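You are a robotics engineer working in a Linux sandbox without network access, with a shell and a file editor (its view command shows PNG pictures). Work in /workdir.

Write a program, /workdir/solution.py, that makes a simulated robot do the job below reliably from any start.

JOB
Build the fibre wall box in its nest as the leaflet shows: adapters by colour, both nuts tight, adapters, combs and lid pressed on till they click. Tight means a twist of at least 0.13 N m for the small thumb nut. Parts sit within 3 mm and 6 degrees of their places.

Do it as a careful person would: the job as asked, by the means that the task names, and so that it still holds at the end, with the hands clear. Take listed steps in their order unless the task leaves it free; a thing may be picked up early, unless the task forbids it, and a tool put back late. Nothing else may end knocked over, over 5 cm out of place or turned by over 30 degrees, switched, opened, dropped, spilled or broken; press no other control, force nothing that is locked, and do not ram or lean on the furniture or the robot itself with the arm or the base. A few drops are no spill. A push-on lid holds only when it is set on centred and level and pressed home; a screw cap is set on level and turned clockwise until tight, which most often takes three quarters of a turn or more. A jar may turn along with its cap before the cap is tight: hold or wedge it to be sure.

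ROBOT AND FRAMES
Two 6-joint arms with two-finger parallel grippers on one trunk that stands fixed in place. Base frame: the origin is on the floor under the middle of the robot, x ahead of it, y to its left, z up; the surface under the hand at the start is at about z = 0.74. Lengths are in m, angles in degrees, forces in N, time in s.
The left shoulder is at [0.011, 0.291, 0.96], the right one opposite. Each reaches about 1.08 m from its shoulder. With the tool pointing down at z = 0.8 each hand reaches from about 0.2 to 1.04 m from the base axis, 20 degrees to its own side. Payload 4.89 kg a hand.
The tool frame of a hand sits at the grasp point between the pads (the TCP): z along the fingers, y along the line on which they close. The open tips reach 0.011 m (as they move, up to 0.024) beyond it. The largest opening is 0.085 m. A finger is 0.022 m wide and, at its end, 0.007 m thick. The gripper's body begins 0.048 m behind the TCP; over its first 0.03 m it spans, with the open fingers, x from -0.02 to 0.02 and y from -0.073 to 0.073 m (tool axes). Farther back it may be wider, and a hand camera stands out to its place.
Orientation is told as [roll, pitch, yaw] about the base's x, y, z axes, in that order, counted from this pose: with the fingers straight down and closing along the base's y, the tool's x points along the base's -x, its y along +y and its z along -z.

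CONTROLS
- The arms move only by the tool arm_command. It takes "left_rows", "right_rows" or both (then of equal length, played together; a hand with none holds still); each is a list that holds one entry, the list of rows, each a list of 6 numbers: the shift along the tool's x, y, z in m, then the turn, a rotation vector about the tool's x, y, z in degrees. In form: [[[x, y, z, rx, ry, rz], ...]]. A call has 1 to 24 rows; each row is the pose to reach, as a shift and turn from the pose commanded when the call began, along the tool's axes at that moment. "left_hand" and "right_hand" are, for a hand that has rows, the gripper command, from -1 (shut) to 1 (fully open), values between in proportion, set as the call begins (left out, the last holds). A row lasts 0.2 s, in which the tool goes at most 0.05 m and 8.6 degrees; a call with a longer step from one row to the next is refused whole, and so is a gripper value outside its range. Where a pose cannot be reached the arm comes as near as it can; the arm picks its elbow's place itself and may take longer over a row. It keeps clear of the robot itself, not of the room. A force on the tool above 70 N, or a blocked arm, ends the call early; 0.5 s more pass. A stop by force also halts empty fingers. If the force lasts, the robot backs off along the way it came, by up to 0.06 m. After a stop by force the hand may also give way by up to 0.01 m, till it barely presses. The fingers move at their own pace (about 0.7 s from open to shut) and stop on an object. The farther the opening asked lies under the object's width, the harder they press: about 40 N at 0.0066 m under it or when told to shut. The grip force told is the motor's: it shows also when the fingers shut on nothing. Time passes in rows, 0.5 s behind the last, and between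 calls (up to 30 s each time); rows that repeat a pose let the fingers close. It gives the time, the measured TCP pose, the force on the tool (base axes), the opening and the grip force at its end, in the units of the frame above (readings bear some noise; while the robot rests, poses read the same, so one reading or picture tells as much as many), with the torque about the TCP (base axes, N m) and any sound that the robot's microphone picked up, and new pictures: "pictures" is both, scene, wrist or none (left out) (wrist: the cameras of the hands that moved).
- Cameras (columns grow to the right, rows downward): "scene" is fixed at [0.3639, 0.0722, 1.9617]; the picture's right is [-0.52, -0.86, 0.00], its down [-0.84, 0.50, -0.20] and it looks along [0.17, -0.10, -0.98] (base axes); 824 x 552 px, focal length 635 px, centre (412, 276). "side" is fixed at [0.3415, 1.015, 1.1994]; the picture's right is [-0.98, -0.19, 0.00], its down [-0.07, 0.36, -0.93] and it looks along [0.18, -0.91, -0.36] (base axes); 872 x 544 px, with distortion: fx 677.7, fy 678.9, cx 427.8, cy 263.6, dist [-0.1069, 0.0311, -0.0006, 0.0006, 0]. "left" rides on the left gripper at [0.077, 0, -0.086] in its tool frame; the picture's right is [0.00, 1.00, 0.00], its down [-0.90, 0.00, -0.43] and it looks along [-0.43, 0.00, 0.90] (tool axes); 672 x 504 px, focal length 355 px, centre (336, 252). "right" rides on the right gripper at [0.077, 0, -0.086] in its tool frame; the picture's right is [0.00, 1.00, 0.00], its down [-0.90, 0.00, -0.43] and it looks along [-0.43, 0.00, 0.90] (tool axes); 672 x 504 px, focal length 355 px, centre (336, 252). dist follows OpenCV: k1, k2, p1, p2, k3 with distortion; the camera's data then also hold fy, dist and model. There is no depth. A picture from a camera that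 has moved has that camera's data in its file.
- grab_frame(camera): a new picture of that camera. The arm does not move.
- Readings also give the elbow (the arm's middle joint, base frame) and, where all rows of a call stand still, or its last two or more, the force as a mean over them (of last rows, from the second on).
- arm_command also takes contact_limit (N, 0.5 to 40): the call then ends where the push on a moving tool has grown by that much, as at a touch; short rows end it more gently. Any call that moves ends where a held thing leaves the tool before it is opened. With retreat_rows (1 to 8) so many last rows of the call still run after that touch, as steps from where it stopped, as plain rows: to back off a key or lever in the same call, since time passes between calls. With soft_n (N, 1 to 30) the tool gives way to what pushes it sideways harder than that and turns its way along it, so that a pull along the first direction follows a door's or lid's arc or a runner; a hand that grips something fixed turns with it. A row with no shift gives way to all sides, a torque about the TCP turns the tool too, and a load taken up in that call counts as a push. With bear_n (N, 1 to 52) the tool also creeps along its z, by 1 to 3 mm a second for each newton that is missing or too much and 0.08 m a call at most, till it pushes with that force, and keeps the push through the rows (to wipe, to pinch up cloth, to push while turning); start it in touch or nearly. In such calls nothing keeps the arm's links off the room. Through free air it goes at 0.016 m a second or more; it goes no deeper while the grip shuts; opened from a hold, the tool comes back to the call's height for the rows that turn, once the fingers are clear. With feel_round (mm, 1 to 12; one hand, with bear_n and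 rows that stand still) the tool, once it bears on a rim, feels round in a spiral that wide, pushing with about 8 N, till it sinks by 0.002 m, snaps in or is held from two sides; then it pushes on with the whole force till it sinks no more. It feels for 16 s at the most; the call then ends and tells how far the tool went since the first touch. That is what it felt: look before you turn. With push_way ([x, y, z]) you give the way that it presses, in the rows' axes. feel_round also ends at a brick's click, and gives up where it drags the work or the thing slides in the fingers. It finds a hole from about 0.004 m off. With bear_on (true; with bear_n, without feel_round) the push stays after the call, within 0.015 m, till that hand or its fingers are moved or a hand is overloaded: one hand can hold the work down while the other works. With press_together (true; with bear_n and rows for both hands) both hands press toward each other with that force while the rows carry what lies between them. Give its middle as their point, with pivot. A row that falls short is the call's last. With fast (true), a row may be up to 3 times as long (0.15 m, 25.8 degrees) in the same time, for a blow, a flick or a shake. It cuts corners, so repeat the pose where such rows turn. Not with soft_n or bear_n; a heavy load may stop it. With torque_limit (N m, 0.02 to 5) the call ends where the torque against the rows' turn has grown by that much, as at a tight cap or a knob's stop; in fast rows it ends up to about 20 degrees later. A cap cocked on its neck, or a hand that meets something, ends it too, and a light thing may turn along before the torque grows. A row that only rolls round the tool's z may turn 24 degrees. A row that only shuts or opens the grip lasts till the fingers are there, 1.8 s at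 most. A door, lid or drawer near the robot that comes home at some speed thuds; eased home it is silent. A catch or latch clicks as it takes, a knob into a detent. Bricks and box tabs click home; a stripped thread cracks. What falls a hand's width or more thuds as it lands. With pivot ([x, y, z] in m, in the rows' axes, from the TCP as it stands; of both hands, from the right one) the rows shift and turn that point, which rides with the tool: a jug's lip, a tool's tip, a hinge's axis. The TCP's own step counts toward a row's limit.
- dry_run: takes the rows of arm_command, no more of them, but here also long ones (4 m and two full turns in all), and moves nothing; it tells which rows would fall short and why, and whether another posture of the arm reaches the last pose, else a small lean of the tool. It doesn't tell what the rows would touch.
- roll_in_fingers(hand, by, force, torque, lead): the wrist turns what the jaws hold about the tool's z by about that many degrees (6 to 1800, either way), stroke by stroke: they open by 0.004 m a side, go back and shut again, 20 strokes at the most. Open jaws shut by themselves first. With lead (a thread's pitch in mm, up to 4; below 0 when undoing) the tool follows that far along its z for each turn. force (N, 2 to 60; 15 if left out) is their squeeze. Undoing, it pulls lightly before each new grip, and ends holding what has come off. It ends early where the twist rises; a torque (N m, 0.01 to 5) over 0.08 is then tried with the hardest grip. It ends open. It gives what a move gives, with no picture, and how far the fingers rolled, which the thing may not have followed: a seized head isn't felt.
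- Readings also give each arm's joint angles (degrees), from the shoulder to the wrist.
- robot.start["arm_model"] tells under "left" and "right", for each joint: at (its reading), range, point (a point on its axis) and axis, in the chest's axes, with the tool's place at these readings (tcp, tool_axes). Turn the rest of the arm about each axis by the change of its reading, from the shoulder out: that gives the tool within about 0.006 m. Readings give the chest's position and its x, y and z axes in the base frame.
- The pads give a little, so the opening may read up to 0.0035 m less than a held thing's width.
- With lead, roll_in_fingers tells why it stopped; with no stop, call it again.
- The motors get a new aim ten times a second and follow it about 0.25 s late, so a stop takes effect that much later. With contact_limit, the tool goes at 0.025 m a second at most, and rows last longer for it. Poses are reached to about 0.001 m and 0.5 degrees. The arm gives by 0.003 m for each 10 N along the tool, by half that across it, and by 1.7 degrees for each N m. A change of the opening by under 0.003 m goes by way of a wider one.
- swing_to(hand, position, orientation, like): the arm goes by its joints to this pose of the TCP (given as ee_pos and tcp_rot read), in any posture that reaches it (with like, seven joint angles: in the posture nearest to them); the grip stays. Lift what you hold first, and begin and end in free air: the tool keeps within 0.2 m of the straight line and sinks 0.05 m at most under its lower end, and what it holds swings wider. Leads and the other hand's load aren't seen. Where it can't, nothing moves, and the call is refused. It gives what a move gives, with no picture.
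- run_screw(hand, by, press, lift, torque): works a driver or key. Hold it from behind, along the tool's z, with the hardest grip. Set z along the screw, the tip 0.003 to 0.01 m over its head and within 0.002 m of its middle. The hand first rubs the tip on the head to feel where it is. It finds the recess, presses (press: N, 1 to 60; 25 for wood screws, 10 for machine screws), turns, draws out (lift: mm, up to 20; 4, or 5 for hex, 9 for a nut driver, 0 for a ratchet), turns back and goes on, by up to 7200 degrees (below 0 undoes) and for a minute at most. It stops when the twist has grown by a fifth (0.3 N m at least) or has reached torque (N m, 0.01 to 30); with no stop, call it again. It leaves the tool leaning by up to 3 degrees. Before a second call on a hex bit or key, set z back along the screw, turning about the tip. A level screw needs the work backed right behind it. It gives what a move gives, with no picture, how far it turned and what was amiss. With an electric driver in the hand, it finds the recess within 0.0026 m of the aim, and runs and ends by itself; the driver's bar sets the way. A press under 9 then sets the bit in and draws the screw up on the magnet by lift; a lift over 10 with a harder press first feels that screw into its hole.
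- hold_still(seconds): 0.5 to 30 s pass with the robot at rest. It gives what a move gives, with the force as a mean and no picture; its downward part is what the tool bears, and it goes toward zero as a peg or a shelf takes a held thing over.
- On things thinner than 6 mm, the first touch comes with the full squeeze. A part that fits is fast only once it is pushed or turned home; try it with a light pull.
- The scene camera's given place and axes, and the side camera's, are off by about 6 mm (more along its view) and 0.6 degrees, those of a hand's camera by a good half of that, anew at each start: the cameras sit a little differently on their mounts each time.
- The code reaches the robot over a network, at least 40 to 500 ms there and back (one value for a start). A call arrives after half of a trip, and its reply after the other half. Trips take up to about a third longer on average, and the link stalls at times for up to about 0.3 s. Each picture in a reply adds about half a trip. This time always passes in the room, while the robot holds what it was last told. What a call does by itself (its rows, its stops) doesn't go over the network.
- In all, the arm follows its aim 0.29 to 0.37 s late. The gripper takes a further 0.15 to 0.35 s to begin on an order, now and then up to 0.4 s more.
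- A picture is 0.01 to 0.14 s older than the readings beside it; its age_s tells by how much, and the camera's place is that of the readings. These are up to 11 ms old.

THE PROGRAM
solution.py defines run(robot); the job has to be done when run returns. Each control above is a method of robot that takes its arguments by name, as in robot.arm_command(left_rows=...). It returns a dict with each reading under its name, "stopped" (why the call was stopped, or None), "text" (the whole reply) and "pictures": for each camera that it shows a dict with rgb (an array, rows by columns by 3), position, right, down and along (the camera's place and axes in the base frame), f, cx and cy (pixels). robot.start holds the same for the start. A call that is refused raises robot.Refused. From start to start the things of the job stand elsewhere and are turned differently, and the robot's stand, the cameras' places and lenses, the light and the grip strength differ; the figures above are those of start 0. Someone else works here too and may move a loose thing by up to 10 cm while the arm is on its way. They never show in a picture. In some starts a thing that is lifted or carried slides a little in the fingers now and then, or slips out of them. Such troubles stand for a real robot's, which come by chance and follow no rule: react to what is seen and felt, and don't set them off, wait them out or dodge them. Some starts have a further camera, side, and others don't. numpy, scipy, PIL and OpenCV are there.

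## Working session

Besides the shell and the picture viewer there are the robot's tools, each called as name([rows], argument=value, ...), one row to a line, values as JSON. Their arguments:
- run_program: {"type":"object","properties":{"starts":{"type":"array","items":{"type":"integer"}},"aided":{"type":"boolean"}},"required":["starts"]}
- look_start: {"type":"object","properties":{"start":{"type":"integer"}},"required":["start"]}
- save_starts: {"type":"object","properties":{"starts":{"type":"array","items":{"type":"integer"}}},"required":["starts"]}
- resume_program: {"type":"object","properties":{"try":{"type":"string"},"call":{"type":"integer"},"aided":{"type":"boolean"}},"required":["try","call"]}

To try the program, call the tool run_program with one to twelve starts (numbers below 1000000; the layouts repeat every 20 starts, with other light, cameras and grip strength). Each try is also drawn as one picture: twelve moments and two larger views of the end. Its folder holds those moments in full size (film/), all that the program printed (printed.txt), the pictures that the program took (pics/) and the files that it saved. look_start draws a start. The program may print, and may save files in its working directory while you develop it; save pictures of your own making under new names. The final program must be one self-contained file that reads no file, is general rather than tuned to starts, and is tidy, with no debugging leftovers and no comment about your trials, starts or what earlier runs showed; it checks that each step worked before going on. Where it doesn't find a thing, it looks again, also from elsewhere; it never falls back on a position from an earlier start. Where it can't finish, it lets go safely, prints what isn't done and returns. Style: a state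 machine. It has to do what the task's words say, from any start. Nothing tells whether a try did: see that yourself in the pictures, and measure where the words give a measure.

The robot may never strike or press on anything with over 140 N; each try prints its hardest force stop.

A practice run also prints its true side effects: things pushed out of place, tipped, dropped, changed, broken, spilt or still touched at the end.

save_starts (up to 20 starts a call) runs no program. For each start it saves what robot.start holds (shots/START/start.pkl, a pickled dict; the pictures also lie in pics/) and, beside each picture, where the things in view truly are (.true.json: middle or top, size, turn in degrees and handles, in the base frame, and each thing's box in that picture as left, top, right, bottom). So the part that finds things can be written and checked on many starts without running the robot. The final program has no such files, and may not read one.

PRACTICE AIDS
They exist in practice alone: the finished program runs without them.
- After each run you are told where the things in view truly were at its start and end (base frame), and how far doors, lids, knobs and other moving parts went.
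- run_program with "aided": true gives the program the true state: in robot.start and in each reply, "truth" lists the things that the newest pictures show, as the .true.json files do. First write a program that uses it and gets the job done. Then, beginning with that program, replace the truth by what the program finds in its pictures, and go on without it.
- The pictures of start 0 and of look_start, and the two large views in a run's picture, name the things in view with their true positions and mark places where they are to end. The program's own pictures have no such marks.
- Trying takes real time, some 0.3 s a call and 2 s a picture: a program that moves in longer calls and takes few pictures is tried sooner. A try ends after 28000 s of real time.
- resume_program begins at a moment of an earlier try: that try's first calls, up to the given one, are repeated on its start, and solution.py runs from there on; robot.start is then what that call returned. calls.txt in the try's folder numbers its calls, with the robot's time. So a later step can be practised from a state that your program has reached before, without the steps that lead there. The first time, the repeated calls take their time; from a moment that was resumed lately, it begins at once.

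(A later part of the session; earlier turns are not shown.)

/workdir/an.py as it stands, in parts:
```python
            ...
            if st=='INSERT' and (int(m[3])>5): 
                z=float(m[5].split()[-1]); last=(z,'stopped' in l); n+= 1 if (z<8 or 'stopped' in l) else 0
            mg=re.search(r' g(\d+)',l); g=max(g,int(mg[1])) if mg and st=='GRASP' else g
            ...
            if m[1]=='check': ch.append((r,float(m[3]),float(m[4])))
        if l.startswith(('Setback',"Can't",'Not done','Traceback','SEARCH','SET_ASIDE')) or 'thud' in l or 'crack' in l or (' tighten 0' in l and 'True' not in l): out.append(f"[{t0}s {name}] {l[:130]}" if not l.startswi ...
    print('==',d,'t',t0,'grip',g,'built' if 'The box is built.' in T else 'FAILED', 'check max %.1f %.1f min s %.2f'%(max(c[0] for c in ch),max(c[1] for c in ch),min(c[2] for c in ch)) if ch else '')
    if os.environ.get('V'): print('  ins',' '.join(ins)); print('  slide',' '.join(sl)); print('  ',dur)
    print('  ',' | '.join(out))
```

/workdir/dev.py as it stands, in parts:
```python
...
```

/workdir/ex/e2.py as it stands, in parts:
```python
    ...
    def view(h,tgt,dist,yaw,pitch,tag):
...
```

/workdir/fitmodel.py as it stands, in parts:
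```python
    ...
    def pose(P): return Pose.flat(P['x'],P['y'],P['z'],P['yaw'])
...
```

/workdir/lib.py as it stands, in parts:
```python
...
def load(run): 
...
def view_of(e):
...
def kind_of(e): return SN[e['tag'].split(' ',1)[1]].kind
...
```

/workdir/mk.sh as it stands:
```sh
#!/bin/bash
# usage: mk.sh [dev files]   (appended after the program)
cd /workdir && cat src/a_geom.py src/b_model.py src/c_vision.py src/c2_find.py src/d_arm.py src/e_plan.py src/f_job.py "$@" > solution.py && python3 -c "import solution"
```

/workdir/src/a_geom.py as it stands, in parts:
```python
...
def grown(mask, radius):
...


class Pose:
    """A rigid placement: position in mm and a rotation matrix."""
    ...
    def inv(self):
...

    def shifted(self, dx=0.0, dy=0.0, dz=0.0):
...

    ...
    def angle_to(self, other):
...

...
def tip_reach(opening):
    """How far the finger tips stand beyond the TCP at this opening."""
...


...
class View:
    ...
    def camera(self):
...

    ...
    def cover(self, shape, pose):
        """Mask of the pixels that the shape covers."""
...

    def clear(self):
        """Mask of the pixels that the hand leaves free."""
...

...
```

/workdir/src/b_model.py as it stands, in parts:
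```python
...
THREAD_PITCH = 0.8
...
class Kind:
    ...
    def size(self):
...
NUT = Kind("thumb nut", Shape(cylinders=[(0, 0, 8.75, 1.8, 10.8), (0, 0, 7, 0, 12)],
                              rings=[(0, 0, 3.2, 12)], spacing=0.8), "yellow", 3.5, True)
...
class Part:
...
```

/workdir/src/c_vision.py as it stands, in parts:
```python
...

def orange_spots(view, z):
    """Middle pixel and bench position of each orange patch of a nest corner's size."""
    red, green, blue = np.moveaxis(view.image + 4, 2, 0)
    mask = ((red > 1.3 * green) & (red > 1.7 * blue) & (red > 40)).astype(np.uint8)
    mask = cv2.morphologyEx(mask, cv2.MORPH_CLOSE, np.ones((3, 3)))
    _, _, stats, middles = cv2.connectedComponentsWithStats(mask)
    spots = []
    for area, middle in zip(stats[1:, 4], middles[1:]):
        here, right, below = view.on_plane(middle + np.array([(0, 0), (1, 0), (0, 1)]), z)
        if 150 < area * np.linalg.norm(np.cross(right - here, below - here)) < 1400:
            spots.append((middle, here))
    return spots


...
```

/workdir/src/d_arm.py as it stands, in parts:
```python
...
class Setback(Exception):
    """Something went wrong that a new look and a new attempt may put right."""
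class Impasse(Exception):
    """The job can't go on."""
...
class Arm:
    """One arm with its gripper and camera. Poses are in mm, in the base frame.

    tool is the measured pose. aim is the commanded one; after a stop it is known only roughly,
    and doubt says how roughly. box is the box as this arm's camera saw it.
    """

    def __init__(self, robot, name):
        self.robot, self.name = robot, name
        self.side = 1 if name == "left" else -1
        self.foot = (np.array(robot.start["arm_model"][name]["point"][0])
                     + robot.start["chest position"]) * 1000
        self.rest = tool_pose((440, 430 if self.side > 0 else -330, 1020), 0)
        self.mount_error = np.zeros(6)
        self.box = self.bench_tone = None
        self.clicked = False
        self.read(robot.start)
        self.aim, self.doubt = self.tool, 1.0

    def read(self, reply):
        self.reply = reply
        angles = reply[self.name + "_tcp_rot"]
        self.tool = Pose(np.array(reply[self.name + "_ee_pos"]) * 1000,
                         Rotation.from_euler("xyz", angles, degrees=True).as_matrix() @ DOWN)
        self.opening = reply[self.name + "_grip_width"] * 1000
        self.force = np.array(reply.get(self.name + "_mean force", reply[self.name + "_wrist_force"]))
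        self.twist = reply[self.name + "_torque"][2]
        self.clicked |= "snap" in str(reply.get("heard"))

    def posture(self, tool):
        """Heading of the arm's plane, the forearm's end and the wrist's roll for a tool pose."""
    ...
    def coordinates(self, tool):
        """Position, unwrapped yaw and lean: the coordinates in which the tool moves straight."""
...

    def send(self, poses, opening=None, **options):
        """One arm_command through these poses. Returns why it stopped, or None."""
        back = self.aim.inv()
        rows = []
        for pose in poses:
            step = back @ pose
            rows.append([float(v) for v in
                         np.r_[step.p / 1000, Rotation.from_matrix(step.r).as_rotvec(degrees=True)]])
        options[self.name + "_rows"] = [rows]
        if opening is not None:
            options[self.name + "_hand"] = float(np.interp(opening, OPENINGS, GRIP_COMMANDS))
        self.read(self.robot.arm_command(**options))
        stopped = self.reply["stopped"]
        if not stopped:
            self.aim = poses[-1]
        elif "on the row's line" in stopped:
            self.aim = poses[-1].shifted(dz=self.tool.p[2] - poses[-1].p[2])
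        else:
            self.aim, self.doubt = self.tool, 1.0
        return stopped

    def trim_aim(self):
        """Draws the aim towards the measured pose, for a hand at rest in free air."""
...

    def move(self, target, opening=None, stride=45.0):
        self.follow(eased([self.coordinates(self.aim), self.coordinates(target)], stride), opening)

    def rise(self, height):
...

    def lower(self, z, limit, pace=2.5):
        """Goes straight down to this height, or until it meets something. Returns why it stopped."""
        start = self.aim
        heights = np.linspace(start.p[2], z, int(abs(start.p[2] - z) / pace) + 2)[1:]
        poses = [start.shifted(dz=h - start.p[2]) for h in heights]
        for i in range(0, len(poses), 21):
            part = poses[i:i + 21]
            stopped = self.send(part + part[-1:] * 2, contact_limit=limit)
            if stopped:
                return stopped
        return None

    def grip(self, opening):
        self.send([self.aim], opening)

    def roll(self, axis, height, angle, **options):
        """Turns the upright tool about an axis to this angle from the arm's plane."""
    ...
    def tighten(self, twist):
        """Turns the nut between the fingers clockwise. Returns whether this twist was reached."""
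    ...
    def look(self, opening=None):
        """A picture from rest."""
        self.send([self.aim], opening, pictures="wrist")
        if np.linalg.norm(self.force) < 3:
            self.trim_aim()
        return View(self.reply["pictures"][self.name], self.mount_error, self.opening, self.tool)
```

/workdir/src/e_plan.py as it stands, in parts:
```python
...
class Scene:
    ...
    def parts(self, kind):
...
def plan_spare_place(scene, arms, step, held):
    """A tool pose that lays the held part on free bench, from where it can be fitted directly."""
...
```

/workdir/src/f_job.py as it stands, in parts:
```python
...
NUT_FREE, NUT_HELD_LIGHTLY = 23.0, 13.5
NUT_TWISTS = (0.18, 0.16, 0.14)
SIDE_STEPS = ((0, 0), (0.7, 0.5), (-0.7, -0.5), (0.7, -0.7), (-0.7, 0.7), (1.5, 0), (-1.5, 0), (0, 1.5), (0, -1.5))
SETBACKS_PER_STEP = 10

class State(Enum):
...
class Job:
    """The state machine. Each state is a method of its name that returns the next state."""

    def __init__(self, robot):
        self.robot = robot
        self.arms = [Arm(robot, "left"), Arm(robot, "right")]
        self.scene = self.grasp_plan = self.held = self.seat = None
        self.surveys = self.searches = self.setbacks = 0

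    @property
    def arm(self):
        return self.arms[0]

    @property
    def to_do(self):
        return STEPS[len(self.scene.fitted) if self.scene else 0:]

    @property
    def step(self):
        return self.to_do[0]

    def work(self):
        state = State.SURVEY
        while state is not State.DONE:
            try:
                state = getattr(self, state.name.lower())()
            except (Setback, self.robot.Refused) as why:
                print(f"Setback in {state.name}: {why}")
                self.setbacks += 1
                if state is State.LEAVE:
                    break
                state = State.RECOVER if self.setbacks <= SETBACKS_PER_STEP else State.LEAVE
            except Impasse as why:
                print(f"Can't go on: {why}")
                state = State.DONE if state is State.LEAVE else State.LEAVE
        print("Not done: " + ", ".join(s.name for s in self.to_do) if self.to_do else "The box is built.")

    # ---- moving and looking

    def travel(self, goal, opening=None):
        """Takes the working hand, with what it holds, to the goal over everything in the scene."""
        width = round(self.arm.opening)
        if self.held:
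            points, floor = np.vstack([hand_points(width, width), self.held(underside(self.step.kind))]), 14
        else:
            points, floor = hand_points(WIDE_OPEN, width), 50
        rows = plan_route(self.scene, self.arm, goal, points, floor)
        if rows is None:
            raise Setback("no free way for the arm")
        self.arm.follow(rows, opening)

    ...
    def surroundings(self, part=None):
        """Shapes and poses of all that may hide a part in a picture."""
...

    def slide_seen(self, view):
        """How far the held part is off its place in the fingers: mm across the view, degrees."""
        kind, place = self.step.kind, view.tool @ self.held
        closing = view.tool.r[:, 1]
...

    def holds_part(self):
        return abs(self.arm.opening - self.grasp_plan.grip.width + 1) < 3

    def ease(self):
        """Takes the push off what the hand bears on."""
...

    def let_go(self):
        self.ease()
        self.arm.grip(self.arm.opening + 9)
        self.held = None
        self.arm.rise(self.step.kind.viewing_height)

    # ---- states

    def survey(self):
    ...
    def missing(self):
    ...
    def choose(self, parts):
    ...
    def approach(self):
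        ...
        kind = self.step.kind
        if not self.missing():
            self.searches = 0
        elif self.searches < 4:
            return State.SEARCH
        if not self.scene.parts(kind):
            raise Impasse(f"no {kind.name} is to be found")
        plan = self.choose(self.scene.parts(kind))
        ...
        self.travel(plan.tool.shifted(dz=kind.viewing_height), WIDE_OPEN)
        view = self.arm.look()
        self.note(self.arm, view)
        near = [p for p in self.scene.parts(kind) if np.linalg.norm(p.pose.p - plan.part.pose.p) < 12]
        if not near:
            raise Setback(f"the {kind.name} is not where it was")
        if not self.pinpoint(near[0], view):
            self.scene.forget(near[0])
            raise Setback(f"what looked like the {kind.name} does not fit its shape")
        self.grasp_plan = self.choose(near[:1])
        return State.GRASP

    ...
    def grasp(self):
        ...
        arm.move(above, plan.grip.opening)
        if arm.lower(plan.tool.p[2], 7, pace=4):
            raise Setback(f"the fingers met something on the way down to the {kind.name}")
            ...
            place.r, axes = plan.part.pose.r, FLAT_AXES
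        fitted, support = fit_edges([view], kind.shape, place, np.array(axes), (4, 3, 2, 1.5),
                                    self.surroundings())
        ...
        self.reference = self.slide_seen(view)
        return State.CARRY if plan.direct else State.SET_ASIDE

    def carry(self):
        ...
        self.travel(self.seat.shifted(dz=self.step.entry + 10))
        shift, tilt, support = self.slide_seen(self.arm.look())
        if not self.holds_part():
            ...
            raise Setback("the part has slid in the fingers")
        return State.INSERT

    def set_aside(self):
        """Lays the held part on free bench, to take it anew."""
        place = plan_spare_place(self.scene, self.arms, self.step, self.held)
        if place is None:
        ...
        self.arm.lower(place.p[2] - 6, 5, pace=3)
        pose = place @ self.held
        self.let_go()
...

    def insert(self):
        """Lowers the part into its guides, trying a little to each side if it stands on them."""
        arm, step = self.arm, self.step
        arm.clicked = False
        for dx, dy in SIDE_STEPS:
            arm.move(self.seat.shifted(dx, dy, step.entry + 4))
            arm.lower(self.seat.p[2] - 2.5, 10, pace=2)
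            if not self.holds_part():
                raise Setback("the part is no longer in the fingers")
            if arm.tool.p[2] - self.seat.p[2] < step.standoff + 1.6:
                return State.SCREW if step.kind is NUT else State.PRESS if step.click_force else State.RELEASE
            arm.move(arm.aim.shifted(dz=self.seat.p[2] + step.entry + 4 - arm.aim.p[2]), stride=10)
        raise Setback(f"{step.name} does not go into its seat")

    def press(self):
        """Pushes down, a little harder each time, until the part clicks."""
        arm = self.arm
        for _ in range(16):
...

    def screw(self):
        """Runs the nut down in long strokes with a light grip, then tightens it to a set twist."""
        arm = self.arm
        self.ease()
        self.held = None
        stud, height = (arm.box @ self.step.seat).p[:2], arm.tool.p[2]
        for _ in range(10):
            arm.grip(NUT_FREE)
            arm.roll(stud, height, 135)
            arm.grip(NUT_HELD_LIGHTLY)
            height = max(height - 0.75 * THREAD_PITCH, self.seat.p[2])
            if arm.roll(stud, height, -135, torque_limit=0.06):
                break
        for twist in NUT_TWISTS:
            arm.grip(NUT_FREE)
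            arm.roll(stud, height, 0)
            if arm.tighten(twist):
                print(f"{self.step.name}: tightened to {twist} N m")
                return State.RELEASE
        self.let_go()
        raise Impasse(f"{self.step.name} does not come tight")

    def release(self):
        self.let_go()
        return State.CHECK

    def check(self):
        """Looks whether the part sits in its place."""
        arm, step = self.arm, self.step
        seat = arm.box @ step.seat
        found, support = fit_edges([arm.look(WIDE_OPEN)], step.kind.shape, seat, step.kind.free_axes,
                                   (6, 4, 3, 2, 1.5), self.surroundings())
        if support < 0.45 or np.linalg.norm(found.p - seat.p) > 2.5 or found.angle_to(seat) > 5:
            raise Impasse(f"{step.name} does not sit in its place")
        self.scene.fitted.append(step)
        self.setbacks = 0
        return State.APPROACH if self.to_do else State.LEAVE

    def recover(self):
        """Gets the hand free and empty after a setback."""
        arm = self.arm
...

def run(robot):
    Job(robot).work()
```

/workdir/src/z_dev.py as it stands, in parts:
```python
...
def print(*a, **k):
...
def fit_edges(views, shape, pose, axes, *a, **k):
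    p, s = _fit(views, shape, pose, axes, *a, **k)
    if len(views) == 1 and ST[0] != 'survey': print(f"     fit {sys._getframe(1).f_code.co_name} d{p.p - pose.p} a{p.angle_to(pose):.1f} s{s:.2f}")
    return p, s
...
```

```bash
cd /workdir
python3 - <<'E'
s=open('src/d_arm.py').read()
s=s.replace('''    tool is the measured pose. aim is the commanded one; after a stop it is known only roughly,
    and doubt says how roughly. box is the box as this arm's camera saw it.
''','''    tool is the measured pose. aim is where the tool would be if nothing were in its way.
    box is the box as this arm's camera saw it. clicked follows the sounds of snap fits.
''')
s=s.replace('''        self.read(robot.start)
        self.aim, self.doubt = self.tool, 1.0
''','''        self.read(robot.start)
        self.aim = self.tool
''')
s=s.replace('''        self.clicked |= "snap" in str(reply.get("heard"))
''','''        heard = str(reply.get("heard"))
        if "snap" in heard or "pop" in heard:
            self.clicked = heard.rfind("snap") > heard.rfind("pop")
''')
a=s.index('        else:\n            self.aim, self.doubt = self.tool, 1.0\n        return stopped')
b=s.index('    def move(')
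s=s[:a]+'''        else:
            self.aim = self.tool
        return stopped

    def follow(self, poses, opening=None, **options):
        """Goes through free air along these poses."""
        for i in range(0, len(poses), 24):
            stopped = self.send(poses[i:i + 24], opening, **options)
            if stopped:
                raise Setback(stopped)
        self.aim = self.tool

'''+s[b:]
a=s.index('    def lower(')
b=s.index('    def grip(')
s=s[:a]+'''    def lower(self, target, limit, pace=2.5):
        """Goes straight down to the target, or until it meets something. Returns why it stopped."""
        height = self.aim.p[2] - target.p[2]
        poses = [target.shifted(dz=dz) for dz in np.linspace(height, 0, int(abs(height) / pace) + 2)[1:]]
        for i in range(0, len(poses), 21):
            part = poses[i:i + 21]
            stopped = self.send(part + part[-1:] * 2, contact_limit=limit)
            if stopped:
                return stopped
        return None

'''+s[b:]
s=s.replace('''        self.aim, self.doubt = self.tool, 1.0
        return "torque''','''        self.aim = self.tool
        return "torque''')
s=s.replace('''        self.send([self.aim], opening, pictures="wrist")
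        if np.linalg.norm(self.force) < 3:
            self.trim_aim()
''','''        self.follow([self.aim], opening, pictures="wrist")
''')
open('src/d_arm.py','w').write(s)
E
grep -n "doubt\|trim" src/*.py; cat > t12.py <<'E'
from lib import *
import os
np.set_printoptions(precision=1,suppress=True,linewidth=200)
def slide(view,kind,held,starts):
    place=view.tool@held; closing=view.tool.r[:,1]
    across=np.cross(closing,place(kind.size*(0,0,.5))-view.camera.p); across/=np.linalg.norm(across)
    axes=np.array([np.r_[across,0,0,0]]+[np.r_[0,0,0,closing]]*int(kind.size[0]>60))
    out=[]
    for s in starts:
        f,su=fit_edges([view],kind.shape,place.shifted(*(s*across)),axes,(3,2,1.5))
        out.append((round(float((f.p-place.p)@across),1),round(f.angle_to(place),1),round(su,2)))
    return out
for d in sorted(glob.glob('runs/'+sys.argv[1]+'*')):
    run=os.path.basename(d); L=load(run)
    for a,e in zip(L,L[1:]):
        if not (a['tag'].startswith('grasp') and e['tag'].startswith('carry')): continue
        k=kind_of(a); H=Pose(*e['held'])
        r0=slide(view_of(a),k,H,(0,))[0]; r=slide(view_of(e),k,H,(0,-1.5,1.5,-3,3,-4.5,4.5))
        best=max(r,key=lambda x:x[2])
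        if abs(best[0]-r0[0])>0.7 or best[1]>1.5 or best[2]<0.5: print(run,e['call'],k.name,r0,r[0],best)
E
python3 t12.py 012
```

```text
012_start22 277 splitter (0.0, 0.1, 0.63) (-0.0, 0.2, 0.73) (1.5, 4.1, 0.74)
012_start22 291 spool (0.0, 0.0, 0.7) (-0.8, 0.0, 0.63) (-0.8, 0.0, 0.63)
012_start22 432 lid (-0.8, 0.3, 0.65) (-0.1, 0.3, 0.57) (-0.1, 0.3, 0.58)
012_start25 163 thumb nut (-0.0, 0.0, 0.78) (-0.3, 0.0, 0.43) (-1.5, 0.0, 0.55)
012_start25 303 spool (0.0, 0.0, 0.63) (0.6, 0.0, 0.57) (1.2, 0.0, 0.72)
012_start25 414 lid (-0.4, 0.0, 0.75) (1.2, 0.8, 0.41) (-1.6, 0.2, 0.46)
012_start26 59 grommet (-0.0, 0.0, 0.61) (0.5, 0.0, 0.44) (0.5, 0.0, 0.44)
012_start26 84 grommet (-0.2, 0.0, 0.49) (-0.1, 0.0, 0.33) (-2.3, 0.0, 0.54)
012_start26 397 cassette cover (-0.0, 0.2, 0.66) (0.1, 1.6, 0.59) (0.1, 1.6, 0.59)
012_start26 411 lid (-0.0, 0.0, 0.56) (0.6, 0.2, 0.47) (1.0, 0.0, 0.48)
012_start27 356 comb (0.0, 0.0, 0.93) (-0.1, 0.0, 0.84) (-3.7, 0.0, 0.88)
012_start28 352 lid (-0.1, 0.2, 0.71) (-0.0, 0.0, 0.42) (-0.0, 0.0, 0.42)
012_start29 48 grommet (0.0, 0.0, 0.83) (0.8, 0.0, 0.77) (0.8, 0.0, 0.77)
012_start29 266 splitter (0.1, 0.8, 0.91) (1.0, 2.4, 0.63) (1.0, 2.4, 0.63)
012_start29 308 spool (0.0, 0.0, 0.68) (0.5, 0.0, 0.63) (0.8, 0.0, 0.71)
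012_start29 329 spool (0.0, 0.0, 0.73) (0.2, 0.0, 0.52) (0.8, 0.0, 0.63)
012_start30 319 comb (-0.0, 0.0, 0.99) (-0.3, 0.0, 0.94) (-4.0, 0.0, 0.98)
012_start30 373 lid (-0.5, 0.1, 0.71) (-1.5, 1.0, 0.51) (-1.5, 1.0, 0.51)
012_start31 144 clamp bar (0.1, 0.4, 0.74) (0.4, 0.6, 0.59) (1.4, 1.6, 0.75)
012_start31 169 thumb nut (0.0, 0.0, 0.59) (-0.8, 0.0, 0.55) (-0.8, 0.0, 0.55)
012_start32 48 grommet (0.0, 0.0, 0.87) (0.0, 0.0, 0.37) (0.0, 0.0, 0.37)
012_start32 60 grommet (0.0, 0.0, 0.85) (0.2, 0.0, 0.27) (0.2, 0.0, 0.27)
012_start32 72 grommet (0.0, 0.0, 0.54) (-0.0, 0.0, 0.42) (-0.0, 0.0, 0.42)
012_start32 186 thumb nut (0.0, 0.0, 0.64) (0.1, 0.0, 0.49) (0.1, 0.0, 0.49)
012_start32 235 thumb nut (0.0, 0.0, 0.53) (-0.1, 0.0, 0.49) (-0.1, 0.0, 0.49)
012_start33 266 splitter (0.0, 0.2, 0.71) (-0.2, 0.3, 0.59) (2.3, 3.7, 0.64)
012_start33 388 lid (-0.1, 0.1, 0.67) (0.7, 0.9, 0.49) (0.7, 0.3, 0.5)
012_start34 73 grommet (-0.7, 0.0, 0.47) (-0.6, 0.0, 0.45) (-0.6, 0.0, 0.46)
012_start34 255 splitter (0.2, 0.7, 0.92) (-0.2, 0.7, 0.81) (1.8, 4.9, 0.95)
012_start34 379 lid (-0.7, 0.3, 0.65) (1.6, 1.4, 0.36) (2.3, 0.5, 0.38)
```

```bash
cd /workdir; cat > t12.py <<'E'
from lib import *
import os
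np.set_printoptions(precision=2,suppress=True,linewidth=200)
def grain(view):
    log=np.log(view.image+20)
    gx,gy=[cv2.Sobel(log,cv2.CV_32F,a,1-a)/8 for a in (1,0)]
    f=np.stack([(gx*gx-gy*gy).sum(2),2*(gx*gy).sum(2)],-1)
    return f/(np.linalg.norm(f,axis=2,keepdims=True)+0.004)
def slide(v1,v2,kind,held):
    mask=grown(v1.cover(kind.shape,v1.tool@held),2)&~grown(v1.cover(v1.hand,v1.tool),3)
    a,b=grain(v1),grain(v2)
    a=a*mask[...,None]
    sh=np.arange(-24,25)
    sc=np.array([np.sum(a*np.roll(b,-s,0)) for s in sh])/np.sum(a*a)
    return sh,sc,mask.sum()
if __name__=='__main__':
  Z=[]
  for d in sorted(glob.glob('runs/'+sys.argv[1]+'*')):
    run=os.path.basename(d); L=load(run)
    for a,e in zip(L,L[1:]):
        if not (a['tag'].startswith('grasp') and e['tag'].startswith('carry')): continue
        k=kind_of(a); H=Pose(*e['held'])
        sh,sc,n=slide(view_of(a),view_of(e),k,H); i=sc.argmax(); z=sc[23:26].max(); Z.append(z)
        if abs(sh[i])>1 or z<0.45: print(run,e['call'],k.name,sh[i],round(sc[i],2),round(z,2),n)
  print(np.percentile(Z,[0,5,25,50,100]))
E
python3 t12.py 012
```

```text
012_start28 141 thumb nut 0 0.42 0.42 2079
012_start29 266 splitter -4 0.69 0.52 11808
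012_start31 144 clamp bar -3 0.49 0.42 7089
012_start31 169 thumb nut 0 0.44 0.44 1914
012_start34 138 clamp bar 0 0.44 0.44 7932
[0.42 0.51 0.6  0.69 0.97]
```

```bash
cd /workdir; python3 - <<'E'
s=open('src/c_vision.py').read()
s=s.replace('''def orange_spots(''','''def grain(view):
    """Strength and direction of the edge at each pixel, whichever of its sides is the brighter."""
    log = np.log(view.image + 20)
    gx, gy = [cv2.Sobel(log, cv2.CV_32F, dx, 1 - dx) / 8 for dx in (1, 0)]
    field = np.stack([(gx * gx - gy * gy).sum(2), 2 * (gx * gy).sum(2)], -1)
    return field / (np.linalg.norm(field, axis=2, keepdims=True) + 0.004)


def has_slid(before, after, shape, held):
    """Whether a part in the fingers shows elsewhere in the second picture than in the first."""
    mask = grown(before.cover(shape, before.tool @ held), 2) & before.clear()
    pattern, later = grain(before)[mask], grain(after)
    likeness, shift = max((np.sum(pattern * np.roll(later, rows, 0)[mask]), rows) for rows in range(-24, 25))
    return abs(shift) > 1 or likeness < 0.25 * np.sum(pattern ** 2)


def orange_spots(''',1)
open('src/c_vision.py','w').write(s)

s=open('src/f_job.py').read()
def cut(a,b,new):
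    global s
    i=s.index(a); j=s.index(b,i)
    s=s[:i]+new+s[j:]
s=s.replace('NUT_TWISTS = (0.18, 0.16, 0.14)','NUT_TWISTS = (0.18, 0.17, 0.16, 0.15, 0.14)')
s=s.replace('SETBACKS_PER_STEP = 10','ATTEMPTS_PER_STEP = 30')
s=s.replace('''        self.scene = self.grasp_plan = self.held = self.seat = None
        self.surveys = self.searches = self.setbacks = 0
''','''        self.scene = self.grasp_plan = self.grasp_view = self.held = self.seat = None
        self.surveys = self.searches = self.attempts = 0
''')
cut('    def work(self):','    # ---- moving','''    def work(self):
        state = State.SURVEY
        while state is not State.DONE:
            self.attempts += state in (State.APPROACH, State.RECOVER)
            try:
                if self.attempts > ATTEMPTS_PER_STEP and state is not State.LEAVE:
                    raise Impasse("too many attempts at one step")
                state = getattr(self, state.name.lower())()
            except (Setback, self.robot.Refused) as why:
                print(f"Setback in {state.name}: {why}")
                state = State.DONE if state is State.LEAVE else State.RECOVER
            except Impasse as why:
                print(f"Can't go on: {why}")
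                state = State.DONE if state is State.LEAVE else State.LEAVE
        print("Not done: " + ", ".join(s.name for s in self.to_do) if self.to_do else "The box is built.")

''')
cut('    def slide_seen(','    def holds_part','')
cut('    def ease(','    # ---- states','''    def let_go(self):
        self.arm.grip(self.arm.opening + 9)
        self.held = None
        self.arm.rise(self.step.kind.viewing_height)

''')
s=s.replace('''        if not self.missing():
            self.searches = 0
        elif self.searches < 4:
            return State.SEARCH
        if not self.scene.parts(kind):
''','''        if self.missing() and self.searches < (2 if self.scene.parts(kind) else 5):
            return State.SEARCH
        if not self.scene.parts(kind):
''')
s=s.replace('''        self.grasp_plan = self.choose(near[:1])
''','''        self.grasp_plan, self.searches = self.choose(near[:1]), 0
''')
s=s.replace('arm.lower(plan.tool.p[2], 7, pace=4)','arm.lower(plan.tool, 7, pace=4)')
cut('        fitted, support = fit_edges([view], kind.shape, place, np.array(axes)','        return State.CARRY if','''        fitted, support = max((fit_edges([view], kind.shape, place.shifted(*shift * length), np.array(axes),
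                                         (3, 2, 1.5), self.surroundings()) for shift in (0, -1.5, 1.5)),
                              key=lambda fit: fit[1] - 0.05 * np.linalg.norm(fit[0].p - place.p))
        self.held, self.grasp_view = tool.inv() @ (fitted if support > 0.5 else place), view
''')
cut('        shift, tilt, support = self.slide_seen','        return State.INSERT','''        view = self.arm.look()
        if not self.holds_part():
            raise Setback("the part is no longer in the fingers")
        if has_slid(self.grasp_view, view, self.step.kind.shape, self.held):
            raise Setback("the part has slid in the fingers")
''')
cut('        place = plan_spare_place(','        pose = place @ self.held','''        place = plan_spare_place(self.scene, self.arms, self.step, self.held) or self.grasp_view.tool
        self.travel(place.shifted(dz=25))
        self.arm.lower(place.shifted(dz=-6), 5, pace=3)
''')
cut('    def insert(self):','    def screw(self)','''    def insert(self):
        """Lowers the part into its guides, trying a little to each side if it stands on them."""
        arm, step = self.arm, self.step
        arm.clicked = False
        for dx, dy in SIDE_STEPS:
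            arm.move(self.seat.shifted(dx, dy, step.entry + 4))
            arm.lower(self.seat.shifted(dx, dy, -2), 10, pace=2)
            if arm.clicked:
                return State.RELEASE
            if not self.holds_part():
                raise Setback("the part is no longer in the fingers")
            if arm.tool.p[2] - self.seat.p[2] < step.standoff + 1.6:
                return State.SCREW if step.kind is NUT else State.RELEASE
            arm.move(arm.aim.shifted(dz=self.seat.p[2] + step.entry + 4 - arm.aim.p[2]), stride=10)
        raise Setback(f"{step.name} does not go into its seat")

''')
cut('    def screw(self):','    def check(self)','''    def screw(self):
        """Runs the nut down in long strokes with a light grip, then tightens it to a set twist."""
        arm = self.arm
        self.held = None
        stud, height = (arm.box @ self.step.seat).p[:2], arm.tool.p[2]
        turns = 0.0
        for _ in range(11):
            arm.grip(NUT_FREE)
            arm.roll(stud, height, 135)
            arm.grip(NUT_HELD_LIGHTLY)
            stopped = arm.roll(stud, max(height - 0.75 * THREAD_PITCH, self.seat.p[2]), -135, torque_limit=0.06)
            stroke = (135 - arm.roll_angle) / 360
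            turns, height = turns + stroke, max(height - stroke * THREAD_PITCH, self.seat.p[2])
            if stopped and turns > NUT_TURNS:
                break
        for twist in NUT_TWISTS if turns > NUT_TURNS else ():
            arm.grip(NUT_FREE)
            arm.roll(stud, height, 0)
            if arm.tighten(twist):
                print(f"{self.step.name}: tightened to {twist} N m after {turns:.1f} turns")
                return State.RELEASE
        self.let_go()
        raise Impasse(f"{self.step.name} does not come down tight")

    def release(self):
        self.let_go()
        return State.PRESS if self.step.click_force and not self.arm.clicked else State.CHECK

    def press(self):
        """Pushes on the part's top with the finger tips, a little harder each time, until it clicks."""
        arm, step = self.arm, self.step
        opening = self.grasp_plan.grip.width - 15
        top = Pose((arm.box @ step.seat)((0, 0, step.kind.size[2] + tip_reach(opening))), self.seat.r)
        arm.move(top.shifted(dz=12), opening)
        arm.lower(top.shifted(dz=-2), 6)
        for _ in range(12):
            if arm.clicked or arm.force[2] > step.click_force:
                break
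            arm.send([arm.aim.shifted(dz=-dz) for dz in (1.5, 3, 3, 3)])
        arm.move(self.seat.shifted(dz=step.kind.viewing_height), stride=20)
        if not arm.clicked:
            self.scene.loose.append(Part(step.kind, (arm.box @ step.seat).shifted(dz=step.standoff), 0))
            raise Setback(f"{step.name} does not click")
        return State.CHECK

''')
s=s.replace('NUT_TWISTS = (','NUT_TURNS = 4.5\nNUT_TWISTS = (')
s=s.replace('''        self.setbacks = 0
''','''        self.attempts = 0
''')
s=s.replace('''        if self.held:
            self.scene.last_seen[self.step.kind] = arm.tool.p
''','''        if self.held:
            self.scene.last_seen[self.step.kind] = (self.grasp_view.tool.p + arm.tool.p) / 2
''')
open('src/f_job.py','w').write(s)
s=open('src/d_arm.py').read()
s=s.replace('''    def send(self''','''    @property
    def roll_angle(self):
        """The upright tool's yaw, counted from the arm's plane."""
        return self.coordinates(self.tool)[3] - self.posture(self.tool)[0]

    def send(self''')
open('src/d_arm.py','w').write(s)
s=open('src/z_dev.py').read()
s=s.replace('''def run(robot):''','''_slid = has_slid
def has_slid(*a):
    r = _slid(*a); print('     slid', r); return r
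def run(robot):''')
s=s.replace("if len(views) == 1 and ST[0] != 'survey': print","if len(views) == 1 and ST[0] not in ('survey', 'approach', 'grasp'): print")
open('src/z_dev.py','w').write(s)
s=open('an.py').read()
s=s.replace("or 'thud' in l","or 'thud' in l or ' pop' in l").replace("(l.startswith(('Setback'","(l.startswith(('Setback'")
s=s.replace("n+= 1 if (z<8 or 'stopped' in l) else 0","n+= 1 if ((z<8 or 'stopped' in l) and not (int(m[3])>20 and 'stopped' not in l)) else 0")
s=s.replace("""'built' if 'The box is built.' in T else 'FAILED',""","""'built' if 'The box is built.' in T else 'FAILED','snaps',sum(l.count('snap')-l.count(' pop') for l in T),""")
s=s.replace("""if not l.startswith(('SEARCH','SET_ASIDE')) else l)""","""if not l.startswith(('SEARCH','SET_ASIDE')) else l[:2]+':'+l.split(' ',1)[1])""").replace("; print('  slide',' '.join(sl)); print('  ',dur)","")
open('an.py','w').write(s)
E
./mk.sh src/z_dev.py; sed -n '/def grasp/,/def carry/p' src/f_job.py; cat > t13.py <<'E'
from lib import *
import os
for d in sorted(glob.glob('runs/'+sys.argv[1]+'*')):
    run=os.path.basename(d); L=load(run)
    for a,e in zip(L,L[1:]):
        if a['tag'].startswith('grasp') and e['tag'].startswith('carry') and has_slid(view_of(a),view_of(e),kind_of(a).shape,Pose(*e['held'])): print(run,e['tag'])
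E
time python3 t13.py 012
```

```text
    def grasp(self):
        """Closes on the part and notes how it sits in the fingers."""
        plan, kind = self.grasp_plan, self.step.kind
        self.take_over(plan.arm)
        arm, above = self.arm, plan.tool.shifted(dz=50)
        if arm.aim.angle_to(above) > 10 or np.hypot(*(arm.aim.p - above.p)[:2]) > 12:
            self.travel(above)
        arm.move(above, plan.grip.opening)
        if arm.lower(plan.tool, 7, pace=4):
            raise Setback(f"the fingers met something on the way down to the {kind.name}")
        view, tool = arm.look(opening=0), arm.tool
        if not self.holds_part():
            raise Setback(f"the fingers closed to {arm.opening:.0f} mm, not on the {kind.name}")
        self.scene.forget(plan.part)
        place = tool @ in_hand(kind, plan.grip)
        length = np.r_[tool.r[:2, 0], 0] / np.linalg.norm(tool.r[:2, 0])
        place.p += length * ((plan.part.pose.p - place.p) @ length)
        place.p[2] = plan.part.pose.p[2]
        axes = [np.r_[length, 0, 0, 0]]
        if kind.knob:
            place.r, axes = plan.part.pose.r, FLAT_AXES
        fitted, support = max((fit_edges([view], kind.shape, place.shifted(*shift * length), np.array(axes),
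                                         (3, 2, 1.5), self.surroundings()) for shift in (0, -1.5, 1.5)),
                              key=lambda fit: fit[1] - 0.05 * np.linalg.norm(fit[0].p - place.p))
        self.held, self.grasp_view = tool.inv() @ (fitted if support > 0.5 else place), view
        return State.CARRY if plan.direct else State.SET_ASIDE

    def carry(self):
012_start29 carry splitter
012_start31 carry clamp bar
real	1m0.290s
user	0m54.894s
sys	0m5.580s
```

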